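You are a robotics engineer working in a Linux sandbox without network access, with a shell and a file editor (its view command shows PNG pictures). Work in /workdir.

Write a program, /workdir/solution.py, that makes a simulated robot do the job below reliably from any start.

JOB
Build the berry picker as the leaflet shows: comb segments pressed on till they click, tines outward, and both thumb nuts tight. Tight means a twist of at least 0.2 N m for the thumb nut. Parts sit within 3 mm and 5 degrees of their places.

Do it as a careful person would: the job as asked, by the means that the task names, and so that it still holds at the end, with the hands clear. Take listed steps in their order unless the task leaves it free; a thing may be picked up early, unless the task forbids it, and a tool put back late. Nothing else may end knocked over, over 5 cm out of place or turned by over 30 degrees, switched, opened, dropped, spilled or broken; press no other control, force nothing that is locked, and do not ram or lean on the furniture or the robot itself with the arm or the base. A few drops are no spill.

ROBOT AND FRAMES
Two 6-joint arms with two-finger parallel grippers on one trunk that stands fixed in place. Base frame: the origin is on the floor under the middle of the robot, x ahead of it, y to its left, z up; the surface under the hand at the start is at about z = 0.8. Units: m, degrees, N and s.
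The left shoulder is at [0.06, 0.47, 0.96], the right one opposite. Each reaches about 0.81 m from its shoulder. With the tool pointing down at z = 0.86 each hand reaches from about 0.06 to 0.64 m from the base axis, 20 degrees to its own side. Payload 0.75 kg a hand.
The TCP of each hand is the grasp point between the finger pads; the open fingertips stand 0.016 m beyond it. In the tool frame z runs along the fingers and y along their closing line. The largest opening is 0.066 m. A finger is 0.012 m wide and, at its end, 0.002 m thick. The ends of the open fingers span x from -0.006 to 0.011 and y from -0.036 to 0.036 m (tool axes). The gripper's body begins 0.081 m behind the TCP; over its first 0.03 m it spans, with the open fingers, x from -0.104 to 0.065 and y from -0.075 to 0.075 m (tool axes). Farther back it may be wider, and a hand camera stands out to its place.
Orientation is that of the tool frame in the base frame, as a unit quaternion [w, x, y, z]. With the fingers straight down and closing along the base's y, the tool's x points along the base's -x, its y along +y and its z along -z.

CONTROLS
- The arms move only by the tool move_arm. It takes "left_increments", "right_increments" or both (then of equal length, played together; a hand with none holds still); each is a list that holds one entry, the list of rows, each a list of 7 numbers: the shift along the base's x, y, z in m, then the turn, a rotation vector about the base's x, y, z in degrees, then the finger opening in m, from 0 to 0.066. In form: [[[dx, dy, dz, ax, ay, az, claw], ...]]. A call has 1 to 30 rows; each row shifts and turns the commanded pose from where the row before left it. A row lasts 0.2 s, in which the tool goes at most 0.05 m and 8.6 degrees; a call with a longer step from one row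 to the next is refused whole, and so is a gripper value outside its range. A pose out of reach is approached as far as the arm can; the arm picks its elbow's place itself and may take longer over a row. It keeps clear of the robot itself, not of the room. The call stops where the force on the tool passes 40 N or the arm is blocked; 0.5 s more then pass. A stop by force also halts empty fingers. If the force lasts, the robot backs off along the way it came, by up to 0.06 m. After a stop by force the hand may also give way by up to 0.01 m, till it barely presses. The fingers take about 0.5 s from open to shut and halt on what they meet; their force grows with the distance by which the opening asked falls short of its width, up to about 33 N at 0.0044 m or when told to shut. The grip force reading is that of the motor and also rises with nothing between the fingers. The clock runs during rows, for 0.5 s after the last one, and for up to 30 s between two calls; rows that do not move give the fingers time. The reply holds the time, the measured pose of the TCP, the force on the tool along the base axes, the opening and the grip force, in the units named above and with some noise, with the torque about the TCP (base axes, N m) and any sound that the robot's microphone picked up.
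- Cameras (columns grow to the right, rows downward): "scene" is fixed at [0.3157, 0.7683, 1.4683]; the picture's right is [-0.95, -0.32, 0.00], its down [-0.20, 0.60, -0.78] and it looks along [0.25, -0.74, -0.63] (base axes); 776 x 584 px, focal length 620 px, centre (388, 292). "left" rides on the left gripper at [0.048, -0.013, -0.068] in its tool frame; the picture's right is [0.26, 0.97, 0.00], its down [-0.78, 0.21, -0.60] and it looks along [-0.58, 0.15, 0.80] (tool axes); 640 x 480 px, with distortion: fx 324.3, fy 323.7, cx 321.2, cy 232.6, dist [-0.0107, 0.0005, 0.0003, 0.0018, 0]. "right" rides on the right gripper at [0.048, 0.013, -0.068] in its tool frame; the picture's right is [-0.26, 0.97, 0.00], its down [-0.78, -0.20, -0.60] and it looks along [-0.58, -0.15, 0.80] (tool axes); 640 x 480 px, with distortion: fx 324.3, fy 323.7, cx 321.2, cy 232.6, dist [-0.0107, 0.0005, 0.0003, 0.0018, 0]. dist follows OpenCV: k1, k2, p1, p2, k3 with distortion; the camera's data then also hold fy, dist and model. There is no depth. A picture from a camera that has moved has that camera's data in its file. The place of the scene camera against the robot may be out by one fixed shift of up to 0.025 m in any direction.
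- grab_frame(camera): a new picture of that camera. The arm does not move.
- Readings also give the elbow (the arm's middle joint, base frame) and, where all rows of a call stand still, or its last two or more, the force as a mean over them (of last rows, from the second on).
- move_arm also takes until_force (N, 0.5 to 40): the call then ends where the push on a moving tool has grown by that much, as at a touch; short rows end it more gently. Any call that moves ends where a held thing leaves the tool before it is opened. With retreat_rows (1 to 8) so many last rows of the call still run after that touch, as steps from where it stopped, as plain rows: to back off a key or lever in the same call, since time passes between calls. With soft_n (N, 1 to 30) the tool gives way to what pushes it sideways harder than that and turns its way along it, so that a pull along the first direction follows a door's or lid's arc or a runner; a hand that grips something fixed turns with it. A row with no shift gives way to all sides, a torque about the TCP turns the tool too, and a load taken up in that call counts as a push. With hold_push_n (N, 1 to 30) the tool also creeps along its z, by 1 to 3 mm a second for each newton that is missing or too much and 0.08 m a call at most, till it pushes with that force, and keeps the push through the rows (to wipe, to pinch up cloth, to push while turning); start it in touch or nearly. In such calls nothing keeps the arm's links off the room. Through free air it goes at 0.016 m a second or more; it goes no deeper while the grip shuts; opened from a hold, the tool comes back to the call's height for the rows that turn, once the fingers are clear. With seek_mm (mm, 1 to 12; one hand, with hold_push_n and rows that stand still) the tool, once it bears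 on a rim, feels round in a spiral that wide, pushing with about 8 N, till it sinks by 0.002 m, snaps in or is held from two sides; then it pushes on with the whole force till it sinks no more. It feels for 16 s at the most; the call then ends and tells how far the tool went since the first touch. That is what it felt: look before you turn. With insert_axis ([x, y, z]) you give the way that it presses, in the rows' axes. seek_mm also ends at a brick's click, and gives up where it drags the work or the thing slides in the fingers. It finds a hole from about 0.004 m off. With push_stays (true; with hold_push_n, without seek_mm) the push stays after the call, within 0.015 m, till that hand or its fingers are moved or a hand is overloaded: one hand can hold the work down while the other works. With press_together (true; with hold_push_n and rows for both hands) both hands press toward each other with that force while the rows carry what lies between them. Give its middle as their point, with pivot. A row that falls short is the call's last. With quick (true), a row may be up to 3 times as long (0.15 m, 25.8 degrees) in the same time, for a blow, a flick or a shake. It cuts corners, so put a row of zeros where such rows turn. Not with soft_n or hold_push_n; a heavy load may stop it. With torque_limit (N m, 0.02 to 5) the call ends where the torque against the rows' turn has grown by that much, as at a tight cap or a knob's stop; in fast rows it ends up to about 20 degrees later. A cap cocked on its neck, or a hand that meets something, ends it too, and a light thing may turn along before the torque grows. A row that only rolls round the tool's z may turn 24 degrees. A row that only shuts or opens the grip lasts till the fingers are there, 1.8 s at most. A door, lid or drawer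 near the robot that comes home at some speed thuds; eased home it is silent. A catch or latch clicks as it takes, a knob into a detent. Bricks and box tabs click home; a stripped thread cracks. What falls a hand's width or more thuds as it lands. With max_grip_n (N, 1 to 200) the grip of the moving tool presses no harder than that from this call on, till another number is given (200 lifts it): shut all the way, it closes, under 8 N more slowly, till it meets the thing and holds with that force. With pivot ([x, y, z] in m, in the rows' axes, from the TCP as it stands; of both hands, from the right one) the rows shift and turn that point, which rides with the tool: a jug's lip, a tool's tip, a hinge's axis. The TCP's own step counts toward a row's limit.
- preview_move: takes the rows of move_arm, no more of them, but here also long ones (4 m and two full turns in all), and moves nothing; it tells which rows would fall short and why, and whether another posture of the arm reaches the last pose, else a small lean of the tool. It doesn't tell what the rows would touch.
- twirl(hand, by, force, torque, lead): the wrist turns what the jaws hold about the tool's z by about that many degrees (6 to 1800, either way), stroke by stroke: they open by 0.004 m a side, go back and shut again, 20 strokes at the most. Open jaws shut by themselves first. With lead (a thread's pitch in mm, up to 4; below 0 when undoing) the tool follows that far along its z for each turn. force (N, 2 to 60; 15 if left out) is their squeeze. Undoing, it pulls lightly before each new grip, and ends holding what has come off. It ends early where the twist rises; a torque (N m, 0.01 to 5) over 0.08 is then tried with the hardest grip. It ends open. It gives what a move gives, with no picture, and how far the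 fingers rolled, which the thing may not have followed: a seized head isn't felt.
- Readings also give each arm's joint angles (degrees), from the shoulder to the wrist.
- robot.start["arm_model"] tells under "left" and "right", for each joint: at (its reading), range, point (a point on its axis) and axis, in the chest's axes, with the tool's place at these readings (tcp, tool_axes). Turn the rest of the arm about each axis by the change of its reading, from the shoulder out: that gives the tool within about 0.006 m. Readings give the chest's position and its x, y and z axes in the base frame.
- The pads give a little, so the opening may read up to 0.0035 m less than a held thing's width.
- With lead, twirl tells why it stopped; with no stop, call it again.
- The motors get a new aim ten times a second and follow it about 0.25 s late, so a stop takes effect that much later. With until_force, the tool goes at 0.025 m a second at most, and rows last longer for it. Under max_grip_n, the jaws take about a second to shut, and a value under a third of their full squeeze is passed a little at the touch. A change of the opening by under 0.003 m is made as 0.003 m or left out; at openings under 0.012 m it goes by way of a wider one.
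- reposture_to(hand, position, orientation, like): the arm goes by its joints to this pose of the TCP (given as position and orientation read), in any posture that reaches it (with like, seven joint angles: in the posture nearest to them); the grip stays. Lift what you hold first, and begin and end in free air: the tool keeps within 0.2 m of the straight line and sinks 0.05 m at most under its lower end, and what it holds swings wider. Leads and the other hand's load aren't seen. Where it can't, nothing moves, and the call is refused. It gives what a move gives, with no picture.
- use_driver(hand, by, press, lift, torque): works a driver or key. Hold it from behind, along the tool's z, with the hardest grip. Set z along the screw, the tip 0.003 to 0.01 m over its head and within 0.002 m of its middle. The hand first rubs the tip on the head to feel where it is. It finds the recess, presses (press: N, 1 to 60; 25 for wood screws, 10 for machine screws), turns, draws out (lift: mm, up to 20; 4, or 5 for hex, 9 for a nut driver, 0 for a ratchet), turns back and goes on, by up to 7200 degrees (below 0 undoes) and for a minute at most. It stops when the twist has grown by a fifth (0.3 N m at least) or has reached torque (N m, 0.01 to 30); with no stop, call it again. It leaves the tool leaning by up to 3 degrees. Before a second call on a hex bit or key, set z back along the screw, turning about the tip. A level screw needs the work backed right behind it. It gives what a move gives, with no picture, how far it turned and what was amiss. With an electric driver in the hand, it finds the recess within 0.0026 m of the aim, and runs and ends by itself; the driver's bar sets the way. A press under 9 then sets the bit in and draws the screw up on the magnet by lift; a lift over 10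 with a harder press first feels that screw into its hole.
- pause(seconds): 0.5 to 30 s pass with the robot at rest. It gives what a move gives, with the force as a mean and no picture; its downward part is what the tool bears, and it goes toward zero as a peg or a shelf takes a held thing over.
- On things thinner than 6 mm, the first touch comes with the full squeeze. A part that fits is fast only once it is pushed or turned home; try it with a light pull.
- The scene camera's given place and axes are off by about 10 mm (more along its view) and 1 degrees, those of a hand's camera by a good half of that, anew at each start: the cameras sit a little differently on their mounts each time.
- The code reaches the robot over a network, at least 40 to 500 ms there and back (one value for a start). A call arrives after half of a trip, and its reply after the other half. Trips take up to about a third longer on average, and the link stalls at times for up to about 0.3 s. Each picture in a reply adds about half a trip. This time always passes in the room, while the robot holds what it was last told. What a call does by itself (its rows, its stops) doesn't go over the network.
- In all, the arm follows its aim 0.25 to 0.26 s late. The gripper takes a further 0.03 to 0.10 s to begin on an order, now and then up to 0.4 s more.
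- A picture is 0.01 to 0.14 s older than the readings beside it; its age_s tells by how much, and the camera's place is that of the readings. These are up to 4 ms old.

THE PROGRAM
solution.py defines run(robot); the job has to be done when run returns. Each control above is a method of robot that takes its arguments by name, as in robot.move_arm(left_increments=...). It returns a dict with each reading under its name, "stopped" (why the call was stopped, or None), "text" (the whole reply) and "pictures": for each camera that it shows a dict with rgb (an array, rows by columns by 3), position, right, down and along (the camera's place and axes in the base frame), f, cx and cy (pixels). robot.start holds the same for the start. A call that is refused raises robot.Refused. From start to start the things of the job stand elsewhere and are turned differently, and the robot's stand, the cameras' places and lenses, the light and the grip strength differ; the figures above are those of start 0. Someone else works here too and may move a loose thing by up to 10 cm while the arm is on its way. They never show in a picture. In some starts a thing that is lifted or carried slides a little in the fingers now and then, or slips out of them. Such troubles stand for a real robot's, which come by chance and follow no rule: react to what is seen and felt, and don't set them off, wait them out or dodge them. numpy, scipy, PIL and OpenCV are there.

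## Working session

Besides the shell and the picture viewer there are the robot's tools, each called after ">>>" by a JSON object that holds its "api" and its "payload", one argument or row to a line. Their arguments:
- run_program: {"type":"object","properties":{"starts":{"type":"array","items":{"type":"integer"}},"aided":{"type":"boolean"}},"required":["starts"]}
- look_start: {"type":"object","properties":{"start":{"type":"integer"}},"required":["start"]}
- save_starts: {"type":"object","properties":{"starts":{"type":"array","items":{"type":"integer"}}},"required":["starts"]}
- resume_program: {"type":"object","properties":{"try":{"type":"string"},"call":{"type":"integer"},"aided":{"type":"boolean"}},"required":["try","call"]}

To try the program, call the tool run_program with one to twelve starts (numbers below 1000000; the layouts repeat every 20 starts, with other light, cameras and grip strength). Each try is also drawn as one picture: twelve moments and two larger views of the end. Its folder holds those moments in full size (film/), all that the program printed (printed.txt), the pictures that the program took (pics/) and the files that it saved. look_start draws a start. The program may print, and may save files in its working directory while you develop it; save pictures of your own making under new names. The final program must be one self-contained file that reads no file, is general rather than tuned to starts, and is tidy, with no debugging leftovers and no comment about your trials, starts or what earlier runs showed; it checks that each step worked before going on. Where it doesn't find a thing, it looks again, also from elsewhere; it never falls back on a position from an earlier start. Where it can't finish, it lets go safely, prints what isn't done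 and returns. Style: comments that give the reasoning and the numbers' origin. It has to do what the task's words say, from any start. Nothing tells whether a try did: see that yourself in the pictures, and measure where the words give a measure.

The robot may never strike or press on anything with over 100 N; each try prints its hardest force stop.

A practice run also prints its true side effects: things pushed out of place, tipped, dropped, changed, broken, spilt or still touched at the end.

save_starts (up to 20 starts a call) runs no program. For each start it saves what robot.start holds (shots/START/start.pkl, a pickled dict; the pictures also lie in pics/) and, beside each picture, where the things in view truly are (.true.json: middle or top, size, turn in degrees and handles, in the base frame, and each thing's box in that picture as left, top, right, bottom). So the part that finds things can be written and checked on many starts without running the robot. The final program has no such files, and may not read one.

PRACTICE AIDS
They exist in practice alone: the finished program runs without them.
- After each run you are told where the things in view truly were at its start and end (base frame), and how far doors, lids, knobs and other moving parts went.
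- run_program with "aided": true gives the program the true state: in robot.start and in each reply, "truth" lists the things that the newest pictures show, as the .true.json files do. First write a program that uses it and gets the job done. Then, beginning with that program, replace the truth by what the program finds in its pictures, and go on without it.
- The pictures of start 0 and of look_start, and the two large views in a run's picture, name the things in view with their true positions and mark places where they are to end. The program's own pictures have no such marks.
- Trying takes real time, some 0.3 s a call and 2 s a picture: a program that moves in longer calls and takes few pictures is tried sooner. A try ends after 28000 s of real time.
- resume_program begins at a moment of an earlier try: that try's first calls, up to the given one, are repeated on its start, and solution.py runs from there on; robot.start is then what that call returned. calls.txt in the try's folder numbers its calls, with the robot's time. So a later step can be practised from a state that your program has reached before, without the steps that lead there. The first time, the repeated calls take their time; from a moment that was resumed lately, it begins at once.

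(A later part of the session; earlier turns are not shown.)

```bash
cd /workdir && cat src/d_arm.py
```

```text
# ---------------------------------------------------------------------------
# The arms. Joints are (waist, shoulder, elbow, forearm roll, wrist pitch, tool roll).
# Poses are kept in the work frame: that of the picker's floor where it was first seen.
# ---------------------------------------------------------------------------
UPPER = np.array([0.06, 0.0, 0.3])      # shoulder to elbow at rest, from arm_model
FOREARM, HAND = 0.3, 0.1998             # elbow to wrist, wrist to TCP
DOWN = np.diag([-1.0, 1.0, -1.0])       # the tool pointing down, its camera toward the robot
TIP = np.array([3.3, 0, 16]) * MM       # middle of the fingertips' edge in the tool frame
OPEN = 0.066
# A joint's aim has to lead it by the sag to carry the arm, and by the band on top of that to
# overcome its friction. Measured by stepping the arms to and fro, with the wrist 0.5 m out;
# the shoulder's figures grow with that distance, by the last two (per m).
SAG = np.array([0, -1.24, -0.52, 0, 0, 0]) * DEG
BAND = np.array([0.35, 0.70, 0.43, 0.12, 0.14, 0.26]) * DEG
SAG_GROWTH, BAND_GROWTH = -3.2 * DEG, 1.4 * DEG
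STIFFNESS = np.array([75, 150, 185, 38, 40, 25])    # N m for a radian of lead, from the same steps
# What is unknown about an arm before it has seen anything, as standard deviations after the
# manual's figures: six joint zeros, the camera's place on the hand, the robot's place.
ARM_DOUBT = np.r_[np.array([1, 1, 1, 2.5, 2.5, 4]) * DEG, [7 * MM] * 3, [0.6 * DEG] * 3,
                  np.array([15, 15, 8]) * MM, np.array([0.4, 0.4, 2]) * DEG]
# What these 18 numbers leave unexplained of a well-seen pose.
ARM_NOISE = spread(0.3, 0.1)


def finger_pieces(gap):
    """Corners (mm, tool frame) of the fingers' blades and of their thick roots."""
    blade = [(x, y, 16) for x in (-1.7, 8.3) for y in (0, 1.6)]
    neck = [(x, y, -25) for x in (-16.4, 16.4) for y in (4.1, 19.7)]
    root = [(x, y, z) for x in (-26, 26) for y in (4.1, 30) for z in (-43, -81)]
    return [(np.array(piece) + (0, gap / MM / 2, 0)) * (1, side, 1)
            for piece in (blade + neck, neck + root) for side in (-1, 1)]


def make_blades(gap):
    s = Shape()
    for piece in finger_pieces(gap)[:2]:
        s.lump(piece, BLACK, pitch=1.5)
    return s.done()


@functools.lru_cache(None)
def make_hand(gap):
    """All that rides with the tool, as one hand's camera shows the other hand."""
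    s = Shape()
    for piece in finger_pieces(gap):
        s.lump(piece, BLACK, pitch=4)
    s.box((-30, 27), (-75, 75), (-102, -81), BLACK, 8)       # the fingers' rail
    s.box((27, 64), (-25, 25), (-88, -60), BLACK, 8)         # the camera on its stalk
    s.box((-104, -30), (-23, 23), (-135, -97), BLACK, 8)     # the bracket opposite
    s.box((-32, 32), (-32, 32), (-230, -102), BLACK, 15)     # the wrist
    return s.done()


def glide(A, B, shift=10 * MM, turn=4 * DEG):
    """Poses on the straight way from A to B, in steps no longer than given."""
    way, swing = B[:3, 3] - A[:3, 3], rotvec(B @ inv(A))
    count = int(max(np.linalg.norm(way) / shift, np.linalg.norm(swing) / turn)) + 1
    return np.array([pose(A[:3, 3] + way * s, rot(swing * s) @ A[:3, :3])
                     for s in np.arange(1, count + 1) / count])


def joint_line(a, b):
    """Rows from a to b at about 0.2 m/s."""
    count = int(np.max(np.abs(b - a) / (np.array([4, 4, 5, 7, 7, 8]) * DEG))) + 1
    return list(np.linspace(a, b, count + 1)[1:])


class Trouble(Exception):
    """A step that did not work."""


class Missing(Trouble):
    def __init__(self, part):
        super().__init__('the %s is not where it was' % part.kind)
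        self.part = part


class Arm:
    def __init__(self, robot, name):
        self.robot, self.name = robot, name
        self.sign = -1 if name == 'left' else 1
        start = robot.start
        self.shoulder = np.add(start['chest position'], start['arm_model'][name]['point'][1])
        self.base = np.eye(4)
        self.errors, self.doubt, self.sightings = np.zeros(18), np.diag(ARM_DOUBT ** 2), []
        self.grip, self.load, self.clicked = OPEN, None, False
        self.hold = self.taken = None       # the load's pose in the tool frame: now, and when it was taken
        self.park = self.solve(pose((0.22, -self.sign * 0.33, 1.12), DOWN))     # high, by its own shoulder
        self.take_readings(start)
        self.mount = inv(self.chain(self.q)) @ Picture(start['pictures'][name]).told
        # The joints' aims, the way each last moved (-1, 0, 1), and the lead that was found missing.
        self.aim, self.way, self.bias = self.q, np.zeros(6), np.zeros(6)
        self.shunned = []       # postures in which the present step has gone wrong

    # ----- kinematics -----
    def chain(self, q, joints=False):
        """The tool's pose for joint angles q as the motors reckon it (and elbow and wrist)."""
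        upper = rot(Z * self.sign * q[0]) @ rot(Y * q[1])
        fore = upper @ rot(Y * q[2])
        wrist = fore @ rot(Z * self.sign * q[3]) @ rot(Y * q[4])
        elbow_at = self.shoulder + upper @ UPPER
        wrist_at = elbow_at + fore[:, 2] * FOREARM
        T = pose(wrist_at + wrist[:, 2] * HAND, wrist @ rot(Z * self.sign * q[5]))
        return (T, elbow_at, wrist_at) if joints else T

    def solve(self, T):
        """The inverse of chain, elbow up; T may be a stack of poses."""
        w = T[..., :3, 3] - HAND * T[..., :3, 2] - self.shoulder
        upper, crank = np.linalg.norm(UPPER), np.arctan2(UPPER[0], UPPER[2])
        heading = np.arctan2(w[..., 1], w[..., 0])
        bend = np.arccos(np.clip(((w ** 2).sum(-1) - upper ** 2 - FOREARM ** 2) / (2 * upper * FOREARM), -1, 1))
        lift = (np.arctan2(np.hypot(w[..., 0], w[..., 1]), w[..., 2])
                - np.arctan2(FOREARM * np.sin(bend), upper + FOREARM * np.cos(bend)))
        fore = Rotation.from_euler('ZY', np.stack([heading, lift + bend], -1).reshape(-1, 2)).as_matrix()
        M = np.swapaxes(fore, 1, 2).reshape(T[..., :3, :3].shape) @ T[..., :3, :3]
        return np.stack([self.sign * heading, lift - crank, bend + crank,
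                         self.sign * np.arctan2(M[..., 1, 2], M[..., 0, 2]),
                         np.arccos(np.clip(M[..., 2, 2], -1, 1)),
                         self.sign * np.arctan2(M[..., 2, 1], -M[..., 2, 0])], -1)

    def footing(self, errors=None):
        """The robot's base frame in the work frame."""
        return nudge(np.eye(4), (self.errors if errors is None else errors)[12:]) @ self.base

    def tool_at(self, q, errors=None):
        """Where the tool truly is when the motors read q."""
        errors = self.errors if errors is None else errors
        return self.footing(errors) @ self.chain(q + errors[:6])

    def lens(self, errors=None):
        """Where the camera truly is in the tool frame."""
        return nudge(self.mount, (self.errors if errors is None else errors)[6:12])

    def joints_for(self, T):
        return self.solve(inv(self.footing()) @ T) - self.errors[:6]

    @property
    def tool(self):
        return self.tool_at(self.q)

    # ----- learning the arm's errors from pictures -----
    def expect(self, q, T, errors=None):
        """A pose in the camera's axes: of the work frame at joint angles q, else of the tool."""
        camera = self.lens(errors) if q is None else self.tool_at(q, errors) @ self.lens(errors)
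        return inv(camera) @ T

    def slopes(self, q, T):
        here = self.expect(q, T)
        return np.array([between(here, self.expect(q, T, self.errors + step)) for step in np.eye(18) * 1e-5]).T / 1e-5

    def doubt_of(self, q, T):
        J = self.slopes(q, T)
        return J @ self.doubt @ J.T + ARM_NOISE

    def learn(self, q, T, found):
        """Takes in that a thing at the known pose T was found thus in a picture."""
        damp = np.linalg.inv(np.eye(6) + found.info @ ARM_NOISE)
        self.sightings.append((q, T, found.T, damp @ found.info, damp @ found.pull))
        for _ in range(3):
            info = np.diag(ARM_DOUBT ** -2.0)
            pull = -info @ self.errors
            for q, T, seen, weight, lean in self.sightings:
                J = self.slopes(q, T)
                info += J.T @ weight @ J
                pull += J.T @ (lean - weight @ between(seen, self.expect(q, T)))
            self.doubt = np.linalg.inv(info)
            self.errors = self.errors + self.doubt @ pull

    # ----- moving -----
    def aim_for(self, q, way):
        farther = np.hypot(*(self.chain(q, joints=True)[2] - self.shoulder)[:2]) - 0.5
        aim = q + SAG + way * BAND + self.bias
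        aim[1] += farther * (SAG_GROWTH + way[1] * BAND_GROWTH)
        return aim

    def take_readings(self, reply):
        w, x, y, z = reply[self.name + '_orientation']
        self.q = self.solve(pose(reply[self.name + '_position'], Rotation.from_quat([x, y, z, w]).as_matrix()))
        self.gap = reply[self.name + '_finger_gap']
        self.clicked |= 'snap' in reply['text'] or 'click' in reply['text']
        self.reply = reply

    def check_load(self):
        """Even the thinnest part, the gate, keeps the fingers 3 mm apart."""
        if self.load and self.gap < 1.2 * MM:
            part, self.load, self.grip = self.load, None, 0.02
            part.T = self.tool @ self.hold
            say('DROPPED', part.kind, part.T[:3, 3])
            raise Missing(part)

    def anchor(self, q):
        """Goes to q by absolute pose, after which the commanded pose is known exactly."""
        T = self.chain(q)
        x, y, z, w = Rotation.from_matrix(T[:3, :3]).as_quat()
        try:
            self.take_readings(self.robot.reposture_to(
                hand=self.name, position=T[:3, 3].tolist(), orientation=[w, x, y, z],
                like=np.insert(q / DEG, 2, 0).tolist()))
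            self.aim = np.array(q)
            if self.reply['stopped']: say('ANCHOR STOPPED', brief(self.reply))
        except self.robot.Refused as e:
            say('ANCHOR REFUSED', e)
            self.play([q] * 2)
        self.way = np.zeros(6)
        self.check_load()

    def play(self, aims):
        """Sends joint aims as rows; tells whether all of them were played."""
        rows, last = [], self.chain(self.aim)
        for T in map(self.chain, aims):
            for step in glide(last, T, 49 * MM, 8.5 * DEG):
                rows.append([*(step[:3, 3] - last[:3, 3]), *rotvec(step @ inv(last)) / DEG, self.grip])
                last = step
        rows = np.round(rows, 6).tolist()
        for i in range(0, len(rows), 30):
            try:
                self.take_readings(self.robot.move_arm(**{self.name + '_increments': [rows[i:i + 30]]}))
                cut_short = self.reply['stopped'] or any('out of reach' in key for key in self.reply)
                if cut_short: say('STOPPED', brief(self.reply), self.reply[self.name + '_wrist_force'])
            except self.robot.Refused as e:
                say('REFUSED', e)
                cut_short = True
            if cut_short:
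                self.aim = self.q
                return False
        self.aim = np.array(aims[-1])
        return True

    def send(self, aims):
        """Like play. A stop leaves the commanded pose unknown, so the arm is anchored where it is."""
        played = self.play(aims)
        if not played:
            self.anchor(self.aim_for(self.q, np.zeros(6)))
        self.check_load()
        return played

    def jacobian(self, q, point=(0, 0, 0)):
        """How a point of the tool shifts and the tool turns, in the work frame, with each joint."""
        here = self.tool_at(q)
        near = [self.tool_at(q + step) for step in np.eye(6) * 1e-5]
        return np.array([np.r_[apply(T, point) - apply(here, point), rotvec(T @ inv(here))] for T in near]).T / 1e-5

    def aims_along(self, path):
        last, aims = self.q, []
        for q in path:
            moves = np.abs(q - last) > 0.05 * DEG
            self.way = np.where(moves, np.sign(q - last), self.way)
            last = np.where(moves, q, last)
            aims.append(self.aim_for(last, self.way))
        return aims

    def follow(self, path, rest=1):
        """Takes the joints along a path, each aim leading by the joint's band."""
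        aims = self.aims_along(path)
        return self.send(aims + aims[-1:] * rest)

    def line(self, T, shift=15 * MM, turn=6 * DEG, rest=1):
        return self.follow(self.joints_for(glide(self.tool, T, shift, turn)), rest)

    def ramp(self, T, point, drift=(0, 0), roll=0.03 * DEG):
        """The way down to T, as a function that gives the tool's pose at a height above it.

        A joint at rest may be anywhere within its band, but one that slides trails its aim by a
        known amount. So the tool also tilts a little as it comes down, about a point of its own,
        just enough to keep the waist and the elbow sliding (by roll and 0.06 degrees a mm).
        drift is a sideways offset for each unit of height, to pass a neighbour."""
        J, up = self.jacobian(self.joints_for(T), point), np.r_[drift, 1]
        plain = np.linalg.solve(J, np.r_[up, 0, 0, 0])
        rates = plain[0] + np.copysign(roll / MM, plain[0]), min(plain[2], -0.06 * DEG / MM)
        tilt = J[3:] @ np.linalg.solve(np.vstack([J[[0, 1, 2, 5]], np.eye(6)[[0, 2]]]), np.r_[up, 0, rates])
        pivot = apply(T, point)

        def at(height):
            turn = rot(tilt * max(height, 0))
            return pose(pivot - turn @ pivot + (up if height > 0 else Z) * height, turn) @ T
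        return at

    def sliding(self, ramp):
        return np.sign(self.joints_for(ramp(1 * MM)) - self.joints_for(ramp(3 * MM)))

    def poise(self, ramp, height):
        """Goes to a height on a ramp. Rows add up small errors, so it ends by absolute pose."""
        top = ramp(height)
        if np.linalg.norm(top[:3, 3] - self.tool[:3, 3]) > 4 * MM:
            self.line(top, shift=8 * MM, rest=0)
        self.anchor(self.aim_for(self.joints_for(top), -self.sliding(ramp)))

    def step_down(self, ramp, height):
        """A step of about a centimetre down a ramp. Made in one go, it repeats to 0.3 mm;
        in slow rows the joints would stick and slip."""
        self.anchor(self.aim_for(self.joints_for(ramp(height)), self.sliding(ramp)))
        self.way = self.sliding(ramp)

    def ease_down(self, ramp, top, bottom):
        """Down a ramp at 15 mm/s, to set a part on what will bear it."""
        self.way = self.sliding(ramp)
        aims = [self.aim_for(self.joints_for(ramp(h)), self.way)
                for h in np.linspace(top, bottom, int(abs(top - bottom) / (3 * MM)) + 2)]
        return self.send(aims + aims[-1:] * 2)

    def adapt(self, T, gain=0.7):
        """After a free slide to T. Some of the miss is chance, so not all of it is made good."""
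        self.bias = np.clip(self.bias + gain * (self.joints_for(T) - self.q), -1.5 * DEG, 1.5 * DEG)

    def lead_for(self, q, force, point):
        """What the aims need to press straight down. A command that merely lay lower would push
        sideways as well, so each joint gets the lead for its share of the load."""
        return self.jacobian(q, point)[:3].T @ (-Z * force) / STIFFNESS

    def push(self, force, point):
        """Presses down from where the tool is."""
        lead = self.lead_for(self.q, force, point)
        self.way = np.where(np.abs(lead) > 0.2 * BAND, np.sign(lead), 0)
        return self.send(np.linspace(self.aim, self.aim_for(self.q, self.way) + lead, 4)[[1, 2, 3, 3, 3]])

    def relax(self):
        self.way = np.zeros(6)
        return self.send(np.linspace(self.aim, self.aim_for(self.q, self.way), 3)[[1, 2, 2]])

    # ----- seeing -----
    def photo(self):
        picture = Picture(self.robot.grab_frame(camera=self.name)['pictures'][self.name])
        picture.q, picture.gap = self.solve(picture.told @ inv(self.mount)), self.gap
        picture.arm, picture.camera = self, self.tool_at(picture.q) @ self.lens()
        self.mask_fingers(picture)
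        return picture

    def mask_fingers(self, picture, margin=3):
        mask = np.zeros(picture.free.shape, np.uint8)
        for piece in finger_pieces(picture.gap):
            # Points all over the piece, as some of its corners lie behind the lens.
            share = np.linspace(0, 1, 9)[:, None, None, None]
            points = apply(inv(self.lens()), (piece * share + piece[:, None] * (1 - share)).reshape(-1, 3) * MM)
            points = points[points[:, 2] > 6 * MM]
            pixels = points[:, :2] / points[:, 2:] * picture.f + picture.centre
            cv2.fillConvexPoly(mask, cv2.convexHull(np.round(pixels).astype(np.int32)), 1)
        picture.free = cv2.dilate(mask, np.ones((2 * margin + 1,) * 2, np.uint8)) == 0
```

```bash
cd /workdir && cat src/e_plan.py src/f_find.py
```

```text
# ---------------------------------------------------------------------------
# Planning: which hand takes a part how, and which way it goes.
# ---------------------------------------------------------------------------
class Part:
    def __init__(self, kind, T):
        self.kind, self.shape, self.T = kind, SHAPES[kind], T
        self.seat = None        # its pose on the floor, once it is built in
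        self.turns = 0.0        # how far a nut has been screwed on


# Places to pinch, in mm: the closing axis, the width there, a point midway between the pads,
# how far the fingertips reach past that point, and a price for being off the part's middle.
# The tips stay above a comb's tines and above the bar's underside, where the combs will be.
PINCHES = dict(
    comb=[(X, 22, (0, 0, 12.5), 5, 0), (Y, 17, (0, 0, 9), 5, 0.3)],
    bar=[(X, 19.6, (0, y, 25), 4, (y / 40) ** 2) for y in (-40, -20, 0, 20, 40)],
    side=[(Y, 13, (x, 0, z), 10, ((x - 5) / 45) ** 2) for x, z in ((-45, 43), (-12, 51), (0, 51), (28, 51))],
    back=[(X, 12, (0, y, 51), 10, (y / 35) ** 2) for y in (-30, -15, 0, 15, 30)],
    gate=[(X, 7.8, (0, y, 48), 12, (y / 35) ** 2) for y in (-30, -15, 0, 15, 30)],
    lid=[(Y, 22, (x, 0, 41.5), 10, (x / 25) ** 2) for x in (-20, 0, 20)],
    nut=[(X, 26, (0, 0, 10), 6, 0)])
# More of them, for parts that have fallen over.
LOW_PINCHES = dict(
    bar=[(X, 19.6, (0, 0, 22), 4, 1), (Z, 9, (0, 0, 23.5), 7, 0)],
    side=[(Z, WALL, (x, 0, 31), 4, ((x - 5) / 20) ** 2) for x in (-10, 3, 25)] + [(Y, 13, (5, 0, 14), 10, 2)],
    back=[(Z, WALL, (0, y, 31), 4, (y / 20) ** 2) for y in (-18, 0, 18)],
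    nut=[(X, 26, (0, 0, 10), 4, 2)])
ELBOW_LEAST = 29 * DEG      # any straighter, and the elbow no longer follows its aim
TILT_MOST = 50 * DEG        # any more, and the camera or the bracket meets the board
STOPOVER_RISE = 0.03
TRAVEL_HEIGHT = 0.08        # over all that may lie about unseen; the racks' walls end at 68 mm


class Grasp:
    """A way to hold a part: the tool's pose in the part's frame."""

    def __init__(self, axis, width, point, depth, price, lean):
        along = rot(axis * lean * DEG) @ (X if axis[2] else -Z)
        turn = np.c_[np.cross(axis, along), axis, along]
        depth -= 4 * abs(np.sin(lean * DEG))   # the tips' edge is 10 mm long, so its corner dips in a lean
        self.T = pose(np.array(point) * MM + along * depth * MM - turn @ TIP, turn)
        self.point, self.width, self.price, self.lean = np.array(point) * MM, width * MM, price, lean
        self.opening = min(round(self.width + 14 * MM, 3), OPEN)


@functools.lru_cache(None)
def grasps_of(kind):
    """All grasps in which the hand does not run into the part itself."""
    grasps = [Grasp(side * axis, *figures, lean) for axis, *figures in PINCHES[kind] + LOW_PINCHES.get(kind, [])
              for side in (-1, 1) for lean in (*range(-45, 46, 5), *range(60, 301, 15))]
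    return [g for g in grasps if clearance(make_hand(g.opening), g.T, SHAPES[kind], np.eye(4)) > 1 * MM]


def strain(arm, tools, tilt_most=TILT_MOST):
    """How ill a stack of tool poses suits an arm; inf if it cannot take them."""
    q = arm.joints_for(tools)
    tilt = np.arccos(np.clip(-tools[..., 2, 2], -1, 1))
    low = np.array([-100 * DEG, -60 * DEG, ELBOW_LEAST, -100 * DEG, 15 * DEG, -168 * DEG])
    high = np.array([100, 66, 145, 100, 121, 168]) * DEG
    cost = (tilt / (22 * DEG)) ** 2 + (np.maximum(50 * DEG - q[..., 2], 0) / (14 * DEG)) ** 2
    for posture in arm.shunned:
        cost = cost + 2.5 * np.exp(-(((q - posture) / (30 * DEG)) ** 2).sum(-1))
    return np.where(((q > low) & (q < high)).all(-1) & (tilt < tilt_most), cost, np.inf)


def room(shape, T, parts):
    return min([clearance(shape, T, part.shape, part.T) for part in parts] + [20 * MM])


def arm_room(arm, q, gap, parts):
    """The least room round the hand and the forearm at joint angles q."""
    tool, elbow, wrist = arm.chain(q + arm.errors[:6], joints=True)
    footing = arm.footing()
    forearm = apply(footing, np.linspace(elbow, wrist, 8))
    tall = [p.shape.distance(apply(inv(p.T), forearm), 0.1) - 35 * MM for p in parts if p.kind == 'surroundings']
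    return min([room(make_hand(gap), footing @ tool, parts), *tall])


class Station:
    """A pose in which a part is picked up or put down, and the poses on its way down to it."""

    def __init__(self, kind, T, parts, way=None):
        self.kind, self.T, self.parts = kind, T, parts
        way = way or [shifted(T, Z * STOPOVER_RISE)]
        self.way = np.array([*way, *glide(way[-1], shifted(T, Z * 10 * MM), 30 * MM)])
        self.known = {}

    def strains(self, arm):
        """For each grasp and each twin pose of the part."""
        holds = twins(self.kind)[None] @ np.array([g.T for g in grasps_of(self.kind)])[:, None]
        return np.max([strain(arm, T @ holds) for T in (self.T, *self.way[:-1:2])], axis=0)

    def best(self, arm, grasp, strains):
        """The least cost of a grasp here, tight places counted in, and the part's twin pose for it."""
        if (arm, grasp) not in self.known:
            best = np.inf, None
            for i in np.argsort(strains):
                if strains[i] >= best[0]:
                    break
                twin = twins(self.kind)[i]
                cost = strains[i] + self.tightness(arm, grasp.opening, twin @ grasp.T)
                if cost < best[0]:
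                    best = cost, self.T @ twin
            self.known[arm, grasp] = best
        return self.known[arm, grasp]

    def tightness(self, arm, opening, hold):
        # The fingertips come near the board and the neighbours by design; the rest of the hand
        # is judged on the way down as well, where it wants more room.
        low = arm_room(arm, arm.joints_for(self.T @ hold), opening, self.parts)
        if low < 0.3 * MM:
            return np.inf
        high = min(arm_room(arm, q, opening, self.parts) for q in arm.joints_for(self.way @ hold))
        return np.inf if high < 2.5 * MM else 0.3 * soft(low, 3 * MM, 0) + 2 * soft(high, 9 * MM, 2 * MM)


class Anywhere:
    """Stands in for a station of which only the way that the part lies is known."""

    def __init__(self, kind, quarters):
        self.kind, self.rests = kind, [rest for rest in rests_of(kind) if rest.quarters == quarters]

    def strains(self, arm):
        ups = np.vstack([(rest.T @ twins(self.kind))[:, 2, :3] for rest in self.rests])
        return np.where(np.array([-g.T[:3, 2] for g in grasps_of(self.kind)]) @ ups.T > np.cos(TILT_MOST), 0, np.inf)

    def best(self, arm, grasp, strains):
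        return strains.min(), None


def way_in(kind, T):
    return [T @ flat(x * MM, 0, z * MM, yaw * DEG) for x, z, yaw in WAYS_IN[kind]]


class Carry:
    """One hand takes a part from one pose to another."""

    def __init__(self, arm, grasp, start, end, cost):
        self.arm, self.grasp, self.start, self.end, self.cost = arm, grasp, start, end, cost


def plan_carry(arms, start, end, limit=np.inf):
    """The cheapest carry from one station to another, or None."""
    grasps, offers, best = grasps_of(start.kind), [], None
    for arm in arms:
        a, b = start.strains(arm), end.strains(arm)
        hopes = a.min(1) + b.min(1) + [g.price for g in grasps]
        offers += [(hopes[i], arm, grasps[i], a[i], b[i]) for i in np.flatnonzero(hopes < limit)]
    for hope, arm, grasp, a, b in sorted(offers, key=lambda offer: offer[0]):
        if hope >= limit:
            break
        at_end, end_pose = end.best(arm, grasp, b)
        if at_end < limit:
            at_start, start_pose = start.best(arm, grasp, a)
            if at_start + at_end + grasp.price < limit:
                limit = at_start + at_end + grasp.price
                best = Carry(arm, grasp, start_pose, end_pose, limit)
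    return best


def varied_grasps(arms, station):
    """For each arm and each lean the cheapest grasp that suits a station, as (cost, arm, grasp)."""
    grasps, found = grasps_of(station.kind), {}
    for arm in arms:
        strains = station.strains(arm)
        hopes = strains.min(1) + [g.price for g in grasps]
        for i in np.argsort(hopes)[:np.isfinite(hopes).sum()]:
            key = arm, *grasps[i].T[:3, 1:3].round(2).ravel()
            if key not in found and (grasps[i].lean % 10 == 0 or grasps[i].lean % 45 == 0):
                cost = station.best(arm, grasps[i], strains[i])[0] + grasps[i].price
                if cost < np.inf:
                    found[key] = cost, arm, grasps[i]
    return list(found.values())


def free_spots(rest, board, parts):
    """Free poses all over the board for a part that lies in a given way. Each has a price for
    being near other things, or near the front, where the table ends with the board."""
    shape, cell, half = rest.shape, 2 * MM, SHAPES['board'].high[:2]
    free = np.ones((2 * half / cell).astype(int), np.uint8)
    for part in parts:
        if part.kind != 'board':
            for corners in part.shape.corners:
                cells = (apply(inv(board) @ part.T, corners)[:, :2] + half) / cell
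                cv2.fillConvexPoly(free, cv2.convexHull(np.round(cells[:, ::-1]).astype(np.int32)), 0)
    distance = cv2.distanceTransform(free, cv2.DIST_L2, 5) * cell
    spots = np.array([flat(x, y, 0, yaw) for yaw in np.arange(0, 2 * np.pi, 20 * DEG)
                      for x in np.arange(-0.195, 0.15, 0.015) for y in np.arange(-0.3, 0.31, 0.015)])
    footprint = np.array(list(itertools.product(*[np.linspace(low, high, int((high - low) / 0.012) + 2)
                                                  for low, high in zip(shape.low[:2], shape.high[:2])])))
    points = np.swapaxes(spots[:, :2, :2] @ footprint.T, 1, 2) + spots[:, None, :2, 3]
    on_board = (np.abs(points) < half - 4 * MM).all((1, 2))
    cells = ((points[on_board] + half) / cell).astype(int)
    spots, rooms = spots[on_board], distance[cells[..., 0], cells[..., 1]].min(1)
    prices = 1.5 * soft(rooms, 30 * MM, 12 * MM) + soft(spots[:, 0, 3] + half[0], 80 * MM, 20 * MM)
    return board @ spots[rooms > 12 * MM] @ rest.T, prices[rooms > 12 * MM]


def plan_stopover(arms, start, end, board, keep_off, limit=np.inf, rest=None):
    """A carry to a free spot on the board from which a second carry gets to the end station
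    (if there is one). Returns the cost of both and the first carry."""
    spots, extras = free_spots(rest or rests_of(start.kind)[0], board, [*start.parts, *keep_off])
    hopes = extras = extras + 1.5 * np.linalg.norm(spots[:, :3, 3] - start.T[:3, 3], axis=1)
    for station in (start, end) if end else (start,):
        hopes = hopes + np.min([cost + strain(arm, shifted(spots @ grasp.T, Z * STOPOVER_RISE))
                                for cost, arm, grasp in varied_grasps(arms, station)]
                               + [np.full(len(spots), np.inf)], axis=0)
    best = None
    for tried, i in enumerate(np.argsort(hopes)[:80]):
        if hopes[i] >= limit or (best and tried >= 10):
            break
        stop = Station(start.kind, spots[i], start.parts)
        first = plan_carry(arms, start, stop, limit - extras[i])
        second = first and end and plan_carry(arms, stop, end, limit - extras[i] - first.cost)
        if first and (second or not end):
            limit, best = extras[i] + first.cost + (second.cost if end else 0), first
    return limit, best


def plan_righting(arms, start, board, keep_off):
    """A carry that turns a fallen part a quarter toward upright: the hand takes it leaning one way
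    and puts it down leaning the other. Failing that, a carry to where this can be done."""
    quarters = quarters_from_upright(start.kind, start.T)
    for left in (quarters - 1, quarters):
        onward = Anywhere(start.kind, left - 1) if left else None
        limit, best = np.inf, None
        for rest in rests_of(start.kind):
            if rest.quarters == left:
                limit, carry = plan_stopover(arms, start, onward, board, keep_off, limit, rest)
                best = carry or best
        if best:
            return best
    return None


NUT_OPENING = 0.042


def plan_strokes(arms, T, parts):
    """How to turn a nut at T: an arm, a grasp, and the first and last angle of a clockwise stroke.

    An upright tool seldom reaches that far, so the hand leans and swings round the rod."""
    angles, best, plan = -np.arange(48) * 15 * DEG, np.inf, None
    for arm, grasp in itertools.product(arms, [g for g in grasps_of('nut') if g.T[0, 1] > 0 and not g.price]):
        tools = np.array([T @ flat(0, 0, 0, angle) @ grasp.T for angle in angles])
        costs, q = strain(arm, tools), arm.joints_for(tools)
        for i in np.flatnonzero(costs[:24] < best):
            costs[[i, i + 24]] += np.interp(arm_room(arm, q[i], NUT_OPENING, parts) / MM, (1.9, 2, 5), (1e3, 3, 0))
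        for first, count in itertools.product(range(24), range(3, 13)):
            span = slice(first, first + count + 1)
            cost = costs[span].max() + 24 / count
            if cost < min(best, 1e3) and np.abs(np.diff(q[span], axis=0)).max() < 40 * DEG:
                best, plan = cost, (arm, grasp, angles[first], angles[first + count])
    return plan


def viewpoint(arm, target, eye, parts, up):
    """Joint angles with the camera at eye and the target in its picture, or None.
    up is how far above the picture's middle, in focal lengths; the fingertips are at about 0.2."""
    lens, ray = arm.lens(), unit(target - eye)
    square = Rotation.align_vectors([ray], [lens[:3, :3] @ unit(np.array([0, -up, 1]))])[0].as_matrix()
    turns = [rot(ray * roll) @ square for roll in np.arange(0, 360, 10) * DEG]
    tools = np.array([pose(eye - turn @ lens[:3, 3], turn) for turn in turns])
    q = arm.joints_for(tools)
    costs = strain(arm, tools, 75 * DEG) + ((q - arm.q) ** 2).sum(1) / 4
    for i in np.argsort(costs)[:np.isfinite(costs).sum()]:
        if arm_room(arm, q[i], OPEN, parts) > 15 * MM:
            return q[i]
    return None


def raised(arm, q, height, aslant=False):
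    """Joint angles with the tool at least that high, drawn in as far as the reach demands.
    It rises straight, or aslant: back along its fingers."""
    T = arm.tool_at(q)
    if T[2, 3] >= height:
        return q
    way = T[:3, 2] / min(T[2, 2], -0.7) if aslant else Z
    T[:3, 3] += np.r_[way[:2], 1] * (height - T[2, 3])
    inward = unit((apply(arm.footing(), arm.shoulder) - T[:3, 3]) * (1, 1, 0))
    while arm.joints_for(T)[2] < min(q[2], 45 * DEG) - 0.1 * DEG:
        T = shifted(T, inward * 4 * MM)
    return arm.joints_for(T)


def plan_way(arm, goal, parts):
    """Rows of joint angles from where the arm is to the goal, as low as is safe; or None."""
    gap = round(max(arm.gap, arm.grip), 3)
    riders = [(make_hand(gap), np.eye(4))] + ([(arm.load.shape, arm.hold)] if arm.load else [])
    corners = np.vstack([apply(T, shape.hull) for shape, T in riders])

    def room_at(q):
        tool = arm.tool_at(q)
        return min([arm_room(arm, q, gap, parts)] + [room(shape, tool @ T, parts) for shape, T in riders[1:]])

    def straight(a, b):
        return list(arm.joints_for(glide(arm.tool_at(a), arm.tool_at(b), 30 * MM)))

    ends = [(apply(arm.tool_at(q), corners), room_at(q)) for q in (arm.q, goal)]
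    for leave, arrive, height in itertools.product((False, True), (False, True), (0, *np.arange(0.06, 0.37, 0.025))):
        stops = [arm.q, raised(arm, arm.q, height, leave), raised(arm, goal, height, arrive), goal]
        legs = [line(a, b) for line, a, b in zip((straight, joint_line, straight), stops, stops[1:]) if a is not b]
        rows = [q for leg in legs for q in leg]
        for q in [q for a, b in zip([arm.q] + rows, rows) for q in np.linspace(a, b, 3)[1:]]:
            points = apply(arm.tool_at(q), corners)
            aside = [np.linalg.norm((points - there)[:, :2], axis=1).max() for there, _ in ends]
            # Near its ends a way need not have more room than they have.
            wanted = min(12 * MM, *[least - 1 * MM + 0.1 * far for far, (_, least) in zip(aside, ends)])
            if (min(aside) > 60 * MM and points[:, 2].min() < TRAVEL_HEIGHT) or room_at(q) < wanted:
                break
        else:
            # The arm lags a quarter of a second, so it waits at the corners.
            return [q for leg in legs for q in leg + leg[-1:]][:-1]
    return None


# ---------------------------------------------------------------------------
# Searching: pictures are laid onto level planes, where the top edges of an
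# upright part look the same from everywhere and can be matched by a stencil.
# ---------------------------------------------------------------------------
CELL = 2 * MM
HEADINGS = np.arange(16) * np.pi / 8


@functools.lru_cache(None)
def stencil(shape):
    """A shape's edges from straight above: points, the headings out of the shape, and their stuff."""
    eye = Z * 100.0
    points, out, _, seen = shape.outline(eye)
    keep = seen & (np.abs(shape.tangents[:, 2]) < 0.3) & (shape.stuff != HOLE) & ~shape.hides(points, eye)
    if WOOD in shape.stuff:
        keep &= shape.stuff != METAL    # the floor's pegs are too fine for the cells
    keep = np.flatnonzero(keep)[::max(keep.sum() // 60, 1)]
    return points[keep], np.arctan2(out[keep, 1], out[keep, 0]), shape.stuff[keep]


class Overhead:
    """Several pictures of a square or oblong of the work frame."""

    def __init__(self, pictures, middle, half):
        axes = [np.arange(m - h, m + h, CELL) for m, h in zip(middle, half)]
        self.grid = np.stack(np.meshgrid(*axes, indexing='ij'), -1)
        self.pictures, self.known = pictures, {}

    def edges(self, level, stuff):
        """For each heading and cell, how much the pictures show an edge of that stuff there."""
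        if (level, stuff) not in self.known:
            points = np.dstack([self.grid, np.full(self.grid.shape[:2], level)])
            total = np.zeros((len(HEADINGS), *points.shape[:2]), np.float32)
            weights = np.full(points.shape[:2], 0.02, np.float32)
            for picture in self.pictures:
                local = apply(inv(picture.camera), points)
                pixels = picture.project(local)
                steep = (picture.camera[2, 3] - level) / np.linalg.norm(local, axis=2)
                weight = np.float32(steep ** 3 * (picture.shows(pixels, 6) & (local[..., 2] > 0.03) & (steep > 0.45)))
                column, row, columns, rows = cv2.boundingRect(np.uint8(weight > 0))
                if min(rows, columns) > 2:
                    box = np.s_[row:row + rows, column:column + columns]
                    total[:, box[0], box[1]] += weight[box] * edges_by_heading(picture.sample(pixels[box]), stuff)
                    weights += weight
            self.known[level, stuff] = np.uint8(255 * total / weights)
        return self.known[level, stuff]

    def greenness(self, T):
        """The most that any picture shows of the green board along either side of a slot at T."""
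        most = 0
        for picture, y in itertools.product(self.pictures, (-13, 13)):
            pixels = picture.project(apply(inv(picture.camera) @ T, np.linspace((-35, y, 6), (35, y, 6), 15) * MM))
            u, v, _ = hues(picture.sample(pixels[None])[0])
            most = max(most, np.mean(picture.shows(pixels) & (u < -0.03) & (v - u > 0.14)))
        return most

    def search(self, shape, height, most, symmetry=1):
        """The likeliest poses of a shape that stands at a height, the best first, with their scores."""
        points, headings, stuff = stencil(shape)
        levels = np.round((points[:, 2] + height) / (3 * MM)) * 3 * MM
        rim = int(np.linalg.norm(points[:, :2], axis=1).max() / CELL) + 1
        maps = {key: np.pad(self.edges(*key), ((0, 0), (rim, rim), (rim, rim))) for key in set(zip(levels, stuff))}
        # Each of the outline's four sides has to be there, or any long edge would pass for a part.
        sides = np.where(stuff == TINE, 4, np.rint(headings / (np.pi / 2)) % 4)
        sides = [np.flatnonzero(sides == side) for side in np.unique(sides)]
        rows, columns = self.grid.shape[:2]
        best, best_yaw = np.zeros((2, rows, columns), np.float32)
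        for yaw in np.arange(0, 360 / symmetry, 3) * DEG:
            cells = np.rint((points @ rot(Z * yaw).T)[:, :2] / CELL).astype(int) + rim
            bins = np.rint((headings + yaw) / HEADINGS[1]).astype(int) % len(HEADINGS)
            score = np.ones((rows, columns), np.float32)
            for side in sides:
                total = np.zeros((rows, columns), np.uint16)
                for i in side:
                    total += maps[levels[i], stuff[i]][bins[i], cells[i, 0]:, cells[i, 1]:][:rows, :columns]
                score *= total * np.float32(0.9 / 255 / len(side)) + np.float32(0.1)
            best_yaw[score > best] = yaw
            best = np.maximum(best, score)
        best, found = best ** (1 / len(sides)), []
        for _ in range(most):
            cell = np.unravel_index(best.argmax(), best.shape)
            found.append((best[cell], flat(*self.grid[cell], height, best_yaw[cell])))
            cv2.circle(best, (int(cell[1]), int(cell[0])), int(11 * MM / CELL), 0, -1)
        return found


def edges_by_heading(colour, stuff):
    u, v, light = hues(colour)
    if stuff == BLACK:      # a comb's head is about as bright as the board, but grey instead of green
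        green = (v - u) / 2
        board = np.clip(np.percentile(green, 75), 0.09, 0.2)
        filled = soft(np.abs(green + 0.125 - board), 0.06, 0.025) * soft(light, 5.5, 5.3) * soft(np.abs(u), 0.25, 0.15)
    elif stuff == RED:      # a wall's top often borders on its own flank
        filled = soft(u, 0.35, 0.55)
    along_x, along_y = (cv2.Sobel(colour, cv2.CV_32F, *order) / 8 for order in ((0, 1), (1, 0)))
    xx, yy, xy = (along_x ** 2).sum(2), (along_y ** 2).sum(2), (along_x * along_y).sum(2)
    heading = 0.5 * np.arctan2(2 * xy, xx - yy)
    contrast = (xx + yy) / (4.0 + 0.06 * colour.mean(2)) ** 2
    rows, columns = np.indices(heading.shape, np.float32)

    def beside(image):
        return (cv2.remap(image, columns + step * np.sin(heading), rows + step * np.cos(heading),
                          cv2.INTER_LINEAR, borderMode=cv2.BORDER_REPLICATE) for step in (-1.5, 1.5))
    agree = np.cos(heading - np.float32(HEADINGS)[:, None, None])
    if stuff in (BLACK, RED):
        behind, ahead = beside(np.float32(filled))
        suits = np.where(agree > 0, behind * (1 - 0.4 * ahead), ahead * (1 - 0.4 * behind))
        contrast *= 4
    else:
        behind, ahead = beside(colour)
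        suits = np.where(agree > 0, likeness(stuff, behind, ahead), likeness(stuff, ahead, behind))
    return contrast / (1 + contrast) * suits * soft(np.abs(agree), 0.86, 0.97)


def resting(shape, T, parts):
    """The pose in which a shape settles from T: on the table, on the parts, or across their edges."""
    T = flat(*T[:2, 3], 0, yaw_of(T))
    points = np.vstack([np.linspace(corners, np.roll(corners, 2, 0), 12).reshape(-1, 3) for corners in shape.corners]
                       + [shape.probes])
    ground = np.full(len(points), SHAPES['board'].low[2])
    for part in parts:
        if np.linalg.norm(apply(part.T, part.shape.middle) - apply(T, shape.middle)) < part.shape.span + shape.span:
            ground = np.maximum(ground, part.shape.heights(part.T, apply(T, points)))
    # Its middle sinks as low as it can, by a shift and two tilts, with no point underground.
    lift = np.c_[np.ones(len(points)), points[:, 1], -points[:, 0]]
    z, *tilt = linprog((1, 0, 0), -lift, points[:, 2] - ground, bounds=(-0.5, 0.5)).x
    return nudge(T, np.r_[0, 0, z, tilt, 0])
```

```bash
cd /workdir && cat src/g_bench.py
```

```text
# ---------------------------------------------------------------------------
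# What is where: keeping track of the parts in the hands' pictures.
# ---------------------------------------------------------------------------
# Shares of edge points met. A part in its place gives 0.45 to 0.8, in deep shade down to 0.3;
# a wrong place gives 0.2, seldom more.
GOOD_FIT, FAIR_FIT = 0.45, 0.28
SEARCH_FIT = 0.37       # the best of many wrong places scores higher than a single one
STOCK = dict({kind: len(seats) for kind, seats in SEATS.items()}, board=1)
# Where each hand looks straight down, on its own side of the floor: together they see all of the board twice.
SURVEY = np.array([(0.1, 0.18, 0), (-0.1, 0.12, 0), (-0.08, 0.32, 0), (0.08, 0.3, 0)])


class Bench:
    def __init__(self, robot):
        self.robot = robot
        self.arms = [Arm(robot, 'left'), Arm(robot, 'right')]
        self.floor, self.board = Part('floor', np.eye(4)), None
        self.parts = [self.floor]
        self.chance = np.random.default_rng(0)
        for arm in self.arms:   # till the floor is found, the work frame is where both hands reach well
            arm.base = pose((-0.45, 0, -0.81))

    def besides(self, *parts):
        return [p for p in self.parts if p not in parts and all(p is not arm.load for arm in self.arms)]

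    def built(self):
        return [p for p in self.parts if p.seat is not None]

    def loose(self, *kinds):
        return [p for p in self.besides() if p.kind in (kinds or SEATS) and p.seat is None]

    def lacking(self, kind):
        return STOCK[kind] - sum(p.kind == kind for p in self.parts)

    def assembly(self):
        """The floor with all that is built on it, as one shape."""
        shape = Shape()
        shape.add(self.floor.shape, np.eye(4))
        for part in self.built():
            shape.add(part.shape, part.seat)
        return shape.done()

    def move_floor(self, T):
        self.floor.T = flat(*T[:2, 3], 0, yaw_of(T))
        for part in self.built():
            part.T = self.floor.T @ part.seat

    def in_the_way(self, arm, picture, shape, T, leave_out):
        """The things that may hide some of a shape at T (camera's axes), as fit wants them."""
        back = inv(arm.tool_at(picture.q) @ arm.lens())
        things = [(p.shape, back @ p.T) for p in self.besides(*leave_out) if p.kind not in ('board', 'surroundings')]
        if arm.load and arm.load not in leave_out:
            things.append((arm.load.shape, inv(arm.lens()) @ arm.hold))
        middle = apply(T, shape.middle)

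        def may_hide(other, U):
            at = apply(U, other.middle)
            share = np.clip(at @ middle / (middle @ middle), 0, 1)
            return np.linalg.norm(at - share * middle) < other.span + share * shape.span
        return [thing for thing in things if may_hide(*thing)]

    def sight(self, arm, picture, shape, T, doubt, leave_out):
        """Fits a shape that is expected at T. Adds to the fit its pose in the work frame: as this
        arm sees it from here (seen), and with the camera's share of the difference taken off (true)."""
        guess, both = arm.expect(picture.q, T), doubt + arm.doubt_of(picture.q, T)
        found = fit(picture, shape, guess, both, self.in_the_way(arm, picture, shape, guess, leave_out))
        step = between(guess, found.T)
        found.seen, found.true = nudge(T, step), nudge(T, doubt @ np.linalg.solve(both, step))
        return found

    def sight_floor(self, arm, picture, shift=1.5, turn=0.8):
        """Follows the floor, which lies loose, with what is built on it.
        Returns its pose as this arm sees it from here, or None."""
        shape, built, fits = self.assembly(), self.built(), []
        for widen in (1, 4):
            doubt = spread((shift * widen, shift * widen, 0.01), (0.01, 0.01, turn * widen))
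            fits.append(self.sight(arm, picture, shape, self.floor.T, doubt, [self.floor, *built]))
            note('floor', fits[-1], between(self.floor.T, fits[-1].seen))
            if fits[-1].score > GOOD_FIT:
                break
        found = fits[-1] if fits[-1].score > fits[0].score + 0.08 else fits[0]
        if found.score < FAIR_FIT or found.count < 40:
            return None
        self.move_floor(found.true)
        return found.seen

    def sight_loose(self, arm, picture, part, shift=4.0, turn=4.0):
        """Follows a part that lies about. Returns its pose as this arm sees it, or None."""
        found = self.sight(arm, picture, part.shape, part.T, on_level(part.T, shift, turn), [part])
        note(part.kind, found, between(part.T, found.seen))
        if found.score < FAIR_FIT:
            return None
        part.T = found.true
        return found.seen

    def sight_load(self, arm, picture):
        """Checks how the part sits between the fingers; tells whether it has been seen there.

        One camera tells little along its line of sight, so the hold found at the picking stands
        until the part has plainly slid down the pads or turned on them."""
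        A = adjoint(inv(arm.taken) @ pose(TIP - Z * 4 * MM))
        guess = inv(arm.lens()) @ arm.taken
        kept, slid = (fit(picture, arm.load.shape, guess, A @ doubt @ A.T) for doubt in (
            spread((0.3, 0.15, 0.3), (0.25, 0.4, 0.25)), spread((1.0, 0.15, 4.0), (0.25, 6.0, 0.25))))
        note('held ' + arm.load.kind, kept, between(guess, kept.T))
        if slid.score > kept.score + 0.05: note('     slid?', slid, between(guess, slid.T))
        if slid.score > max(kept.score + 0.2, GOOD_FIT):
            say('   SLID')
            arm.hold = arm.taken = arm.lens() @ slid.T
        elif kept.score > FAIR_FIT:
            arm.hold = arm.lens() @ kept.T
        return max(kept.score, slid.score) > FAIR_FIT

    def go(self, arm, q):
        """Takes an arm to joint angles q round all that is known to stand about."""
        for other in self.arms:
            if other is not arm and np.abs(other.q - other.park).max() > 5 * DEG:
                self.travel(other, other.park)
        self.travel(arm, q)

    def travel(self, arm, q):
        arm.bias = np.zeros(6)
        way = plan_way(arm, q, self.besides())
        if way is None:
            raise Trouble('no free way for the %s arm' % arm.name)
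        if not arm.follow(way, rest=2):
            raise Trouble('the %s arm was stopped on its way' % arm.name)

    def look(self, arm, target, offset, up=0.35):
        """A picture of a point from an offset to it, or from as near there as the arm reaches."""
        inward = unit((apply(arm.footing(), arm.shoulder) - target) * (1, 1, 0))
        for shift in (*np.arange(0, 0.21, 0.02), -0.05, -0.1):
            q = viewpoint(arm, target, target + offset + inward * shift, self.besides(), up)
            if q is not None:
                self.go(arm, q)
                return arm.photo()
        return None

    def look_at_floor(self, arm, distance, heading, elevation, target=Z * 0.02):
        """heading counts in degrees from the arm's shoulder toward the robot's middle."""
        inward = unit((apply(arm.footing(), arm.shoulder) - target) * (1, 1, 0))
        level = rot(Z * -arm.sign * heading * DEG) @ inward
        return self.look(arm, target, distance * (level * np.cos(elevation * DEG) + Z * np.sin(elevation * DEG)))

    def learn_fingers(self, arm, picture):
        """The fingers in a picture tell where the camera sits on the hand."""
        picture.free[:] = True
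        guess, doubt = arm.expect(None, np.eye(4)), arm.doubt_of(None, np.eye(4))
        found = fit(picture, make_blades(picture.gap), guess, doubt)
        found = fit(picture, make_blades(picture.gap), found.T, doubt / 10 + ARM_NOISE)
        note('blades', found, between(guess, found.T))
        if found.score > 0.4:
            arm.learn(None, np.eye(4), found)
        arm.mask_fingers(picture)
        picture.camera = arm.tool_at(picture.q) @ arm.lens()

    def learn_floor(self, arm, picture):
        found = fit(picture, self.floor.shape, arm.expect(picture.q, self.floor.T), arm.doubt_of(picture.q, self.floor.T))
        note('learn floor', found, between(arm.expect(picture.q, self.floor.T), found.T))
        if found.score < GOOD_FIT or found.count < 150:
            return False
        arm.learn(picture.q, self.floor.T, found)
        return True

    def find_floor(self, arm, picture):
        """Searches a picture for the floor, and ties the arm's work frame to it."""
        self.learn_fingers(arm, picture)
        fits = []
        for _, T in Overhead([picture], (0, 0), (0.35, 0.5)).search(self.floor.shape, 0, 4):
            for quarter in range(4):     # its outline is all but square; the pegs tell its front
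                guess = inv(picture.camera) @ T @ flat(0, 0, 0, quarter * np.pi / 2)
                sight = unit(inv(guess)[:3, 3])
                doubt = spread(3, 3)
                doubt[:3, :3] += np.outer(sight, sight) * (15 * MM) ** 2
                found = fit(picture, self.floor.shape, guess, doubt)
                fits.append(fit(picture, self.floor.shape, found.T, doubt / 4))
        found = max(fits, key=lambda f: f.score * min(f.count, 300))
        say('   floor search', np.array([f.score for f in fits]), found.count)
        if found.score < GOOD_FIT or found.count < 150:
            return False
        T = picture.camera @ found.T
        arm.base = inv(flat(*T[:3, 3], yaw_of(T))) @ arm.base
        arm.learn(picture.q, np.eye(4), found)
        return True

    def calibrate(self, arm):
        """Learns an arm's errors from views of the floor all round. Returns the pictures."""
        unlearnt = arm.base, arm.errors, arm.doubt
        for heading, aside in ((20, 0), (-30, 0), (50, 0), (0, 0.2), (0, -0.2), (10, 0)):
            (arm.base, arm.errors, arm.doubt), arm.sightings = unlearnt, []
            pictures, agreed = [self.look_at_floor(arm, 0.32, heading, 58, Y * aside)], 0
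            if not pictures[0] or not self.find_floor(arm, pictures[0]):
                continue
            for i, view in enumerate(((-10, 38), (-60, 42), (40, 38), (85, 45))):
                arm.grip = OPEN if i % 2 else 0.04
                picture = self.look_at_floor(arm, 0.25, *view)
                if picture:
                    self.learn_fingers(arm, picture)
                    agreed += self.learn_floor(arm, picture)
                    pictures.append(picture)
                if i == 1 and not agreed:
                    break
            if agreed >= 2:
                return pictures
        raise Trouble('the floor of the picker is nowhere to be seen')

    def look_down(self, target, arm=None):
        """A picture from above. No two are taken from quite the same place, so that a second
        look has other shadows and glare."""
        arm = arm or self.arms[int(apply(inv(self.arms[0].footing()), target)[1] < 0)]
        arm.grip = arm.grip if arm.load else OPEN
        return self.look(arm, target * (1, 1, 0), Z * 0.34 + self.chance.uniform(-0.02, 0.02, 3), up=0.1)

    def confirm(self, pictures, shape, T, leave_out=()):
        """Fits a guess in the three pictures that show it best. Returns its score and its pose."""
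        def worth(picture):
            guess = inv(picture.camera) @ T
            others = self.in_the_way(picture.arm, picture, shape, guess, leave_out)
            return len(visible_edges(picture, shape, guess, others)[0]) * picture.camera[2, 3] / (guess[:3, 3] ** 2).sum()
        worths = np.array([worth(picture) for picture in pictures])
        views = [pictures[i] for i in np.argsort(-worths)[:3] if worths[i] > 0.4 * worths.max()]
        scores = []
        for picture, shift in [(p, 3.0) for p in views[:1]] + [(p, 0.7) for p in views[::-1]]:
            doubt = on_level(T, shift, shift * MM / max(shape.span, 0.06) / DEG)
            found = self.sight(picture.arm, picture, shape, T, doubt, leave_out)
            scores.append(found.score)
            T = found.true if found.score > FAIR_FIT else T
        return np.mean(scores[1:] or [0]), T

    def finds_of(self, overhead, kind):
        """Places where a kind of thing seems to be, as (merit, kind, pose)."""
        shape, finds = SHAPES[kind], []
        for height in (4 * MM,) if kind in SLOTS else (0,) if kind == 'board' else (0, -12 * MM):
            for likely, T in overhead.search(shape, height, self.lacking(kind) + 4, SYMMETRY[kind]):
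                T[2, 3] = 0
                if kind in SLOTS and overhead.greenness(T @ SLOTS[kind]) < 0.3:
                    guesses = [shifted(T, -Z * SLOTS[kind][2, 3])]
                else:
                    settled = resting(shape, T, self.board.T) if self.board else T
                    guesses = [T] * (height >= 0) + [settled] * (not np.allclose(settled, T, atol=1 * MM))
                for guess in guesses:
                    score, T = self.confirm(overhead.pictures, shape, guess)
                    if score > SEARCH_FIT:
                        finds.append((score + likely / 2, kind, T))
        return finds

    def discover(self, pictures, middle=(0, 0), half=(0.3, 0.52)):
        """Searches pictures for the things that are not accounted for. A side and a back look much
        alike, so all kinds of part compete for each place."""
        overhead = Overhead([picture for picture in pictures if picture], middle, half)
        for kinds in (['board'], SEATS) if overhead.pictures else ():
            finds = [find for kind in filter(self.lacking, kinds) for find in self.finds_of(overhead, kind)]
            for merit, kind, T in sorted(finds, key=lambda find: -find[0]):
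                if self.lacking(kind) and not any(overlap(SHAPES[kind], T, p.shape, p.T)
                                                  for p in self.besides() if p.kind in ('floor', *SEATS)):
                    say('found', kind, '%.2f' % merit, (T[:3, 3] / MM).round(), round(yaw_of(T) / DEG), round(tilt_of(T) / DEG))
                    self.take_in(Part(kind, T))
                else: say('      no', kind, '%.2f' % merit, (T[:3, 3] / MM).round(), round(yaw_of(T) / DEG), round(tilt_of(T) / DEG))

    def take_in(self, part):
        self.parts.append(part)
        if part.kind == 'board':
            self.board, part.T = part, flat(*part.T[:2, 3], 0, wrap(2 * yaw_of(part.T)) / 2)
            self.parts.append(Part('surroundings', part.T))
        elif part.kind in SLOTS and part.T[2, 3] > 3 * MM:
            self.parts.append(Part('rack', part.T @ SLOTS[part.kind]))

    def get_ready(self):
        """Finds the floor, learns both arms' errors by it, and takes stock."""
        pictures = []
        for arm in self.arms:
            arm.anchor(arm.park)
        for arm in self.arms:
            arm.base = self.arms[0].footing()
            pictures += self.calibrate(arm)
            for target in SURVEY * (1, -arm.sign, 1):
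                picture = self.look_down(target, arm)
                if picture:
                    self.learn_floor(arm, picture)
                    pictures.append(picture)
        for picture in pictures:
            picture.camera = picture.arm.tool_at(picture.q) @ picture.arm.lens()
        self.discover(pictures)
        for _ in range(2):
            if any(map(self.lacking, STOCK)):
                self.survey()
        if not self.board:
            raise Trouble('the board is nowhere to be seen')

    def survey(self):
        self.discover([self.look_down(target + self.chance.uniform(-0.04, 0.04, 3), arm)
                       for arm in self.arms for target in SURVEY * (1, -arm.sign, 1)])

    def find_again(self, part):
        """Searches for a part round the place where it was, and then everywhere."""
        middle = part.T[:3, 3]
        if part is not self.floor and part in self.parts:
            self.parts.remove(part)
        pictures = [self.look_down(middle + rot(Z * angle * DEG) @ X * 0.05) for angle in (60, 180, 300)]
        if part is not self.floor:
            self.discover(pictures, middle[:2], (0.22, 0.22))
            return self.survey() if self.lacking(part.kind) else None
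        pictures, shape = [picture for picture in pictures if picture], self.assembly()
        score, T = max((self.confirm(pictures, shape, T, [part, *self.built()])
                        for _, T in Overhead(pictures, middle[:2], (0.26, 0.26)).search(shape, 0, 6)),
                       key=lambda find: find[0])
        say('floor again', score, between(part.T, T) / SC)
        if score < FAIR_FIT:
            raise Missing(part)
        self.move_floor(T)
```

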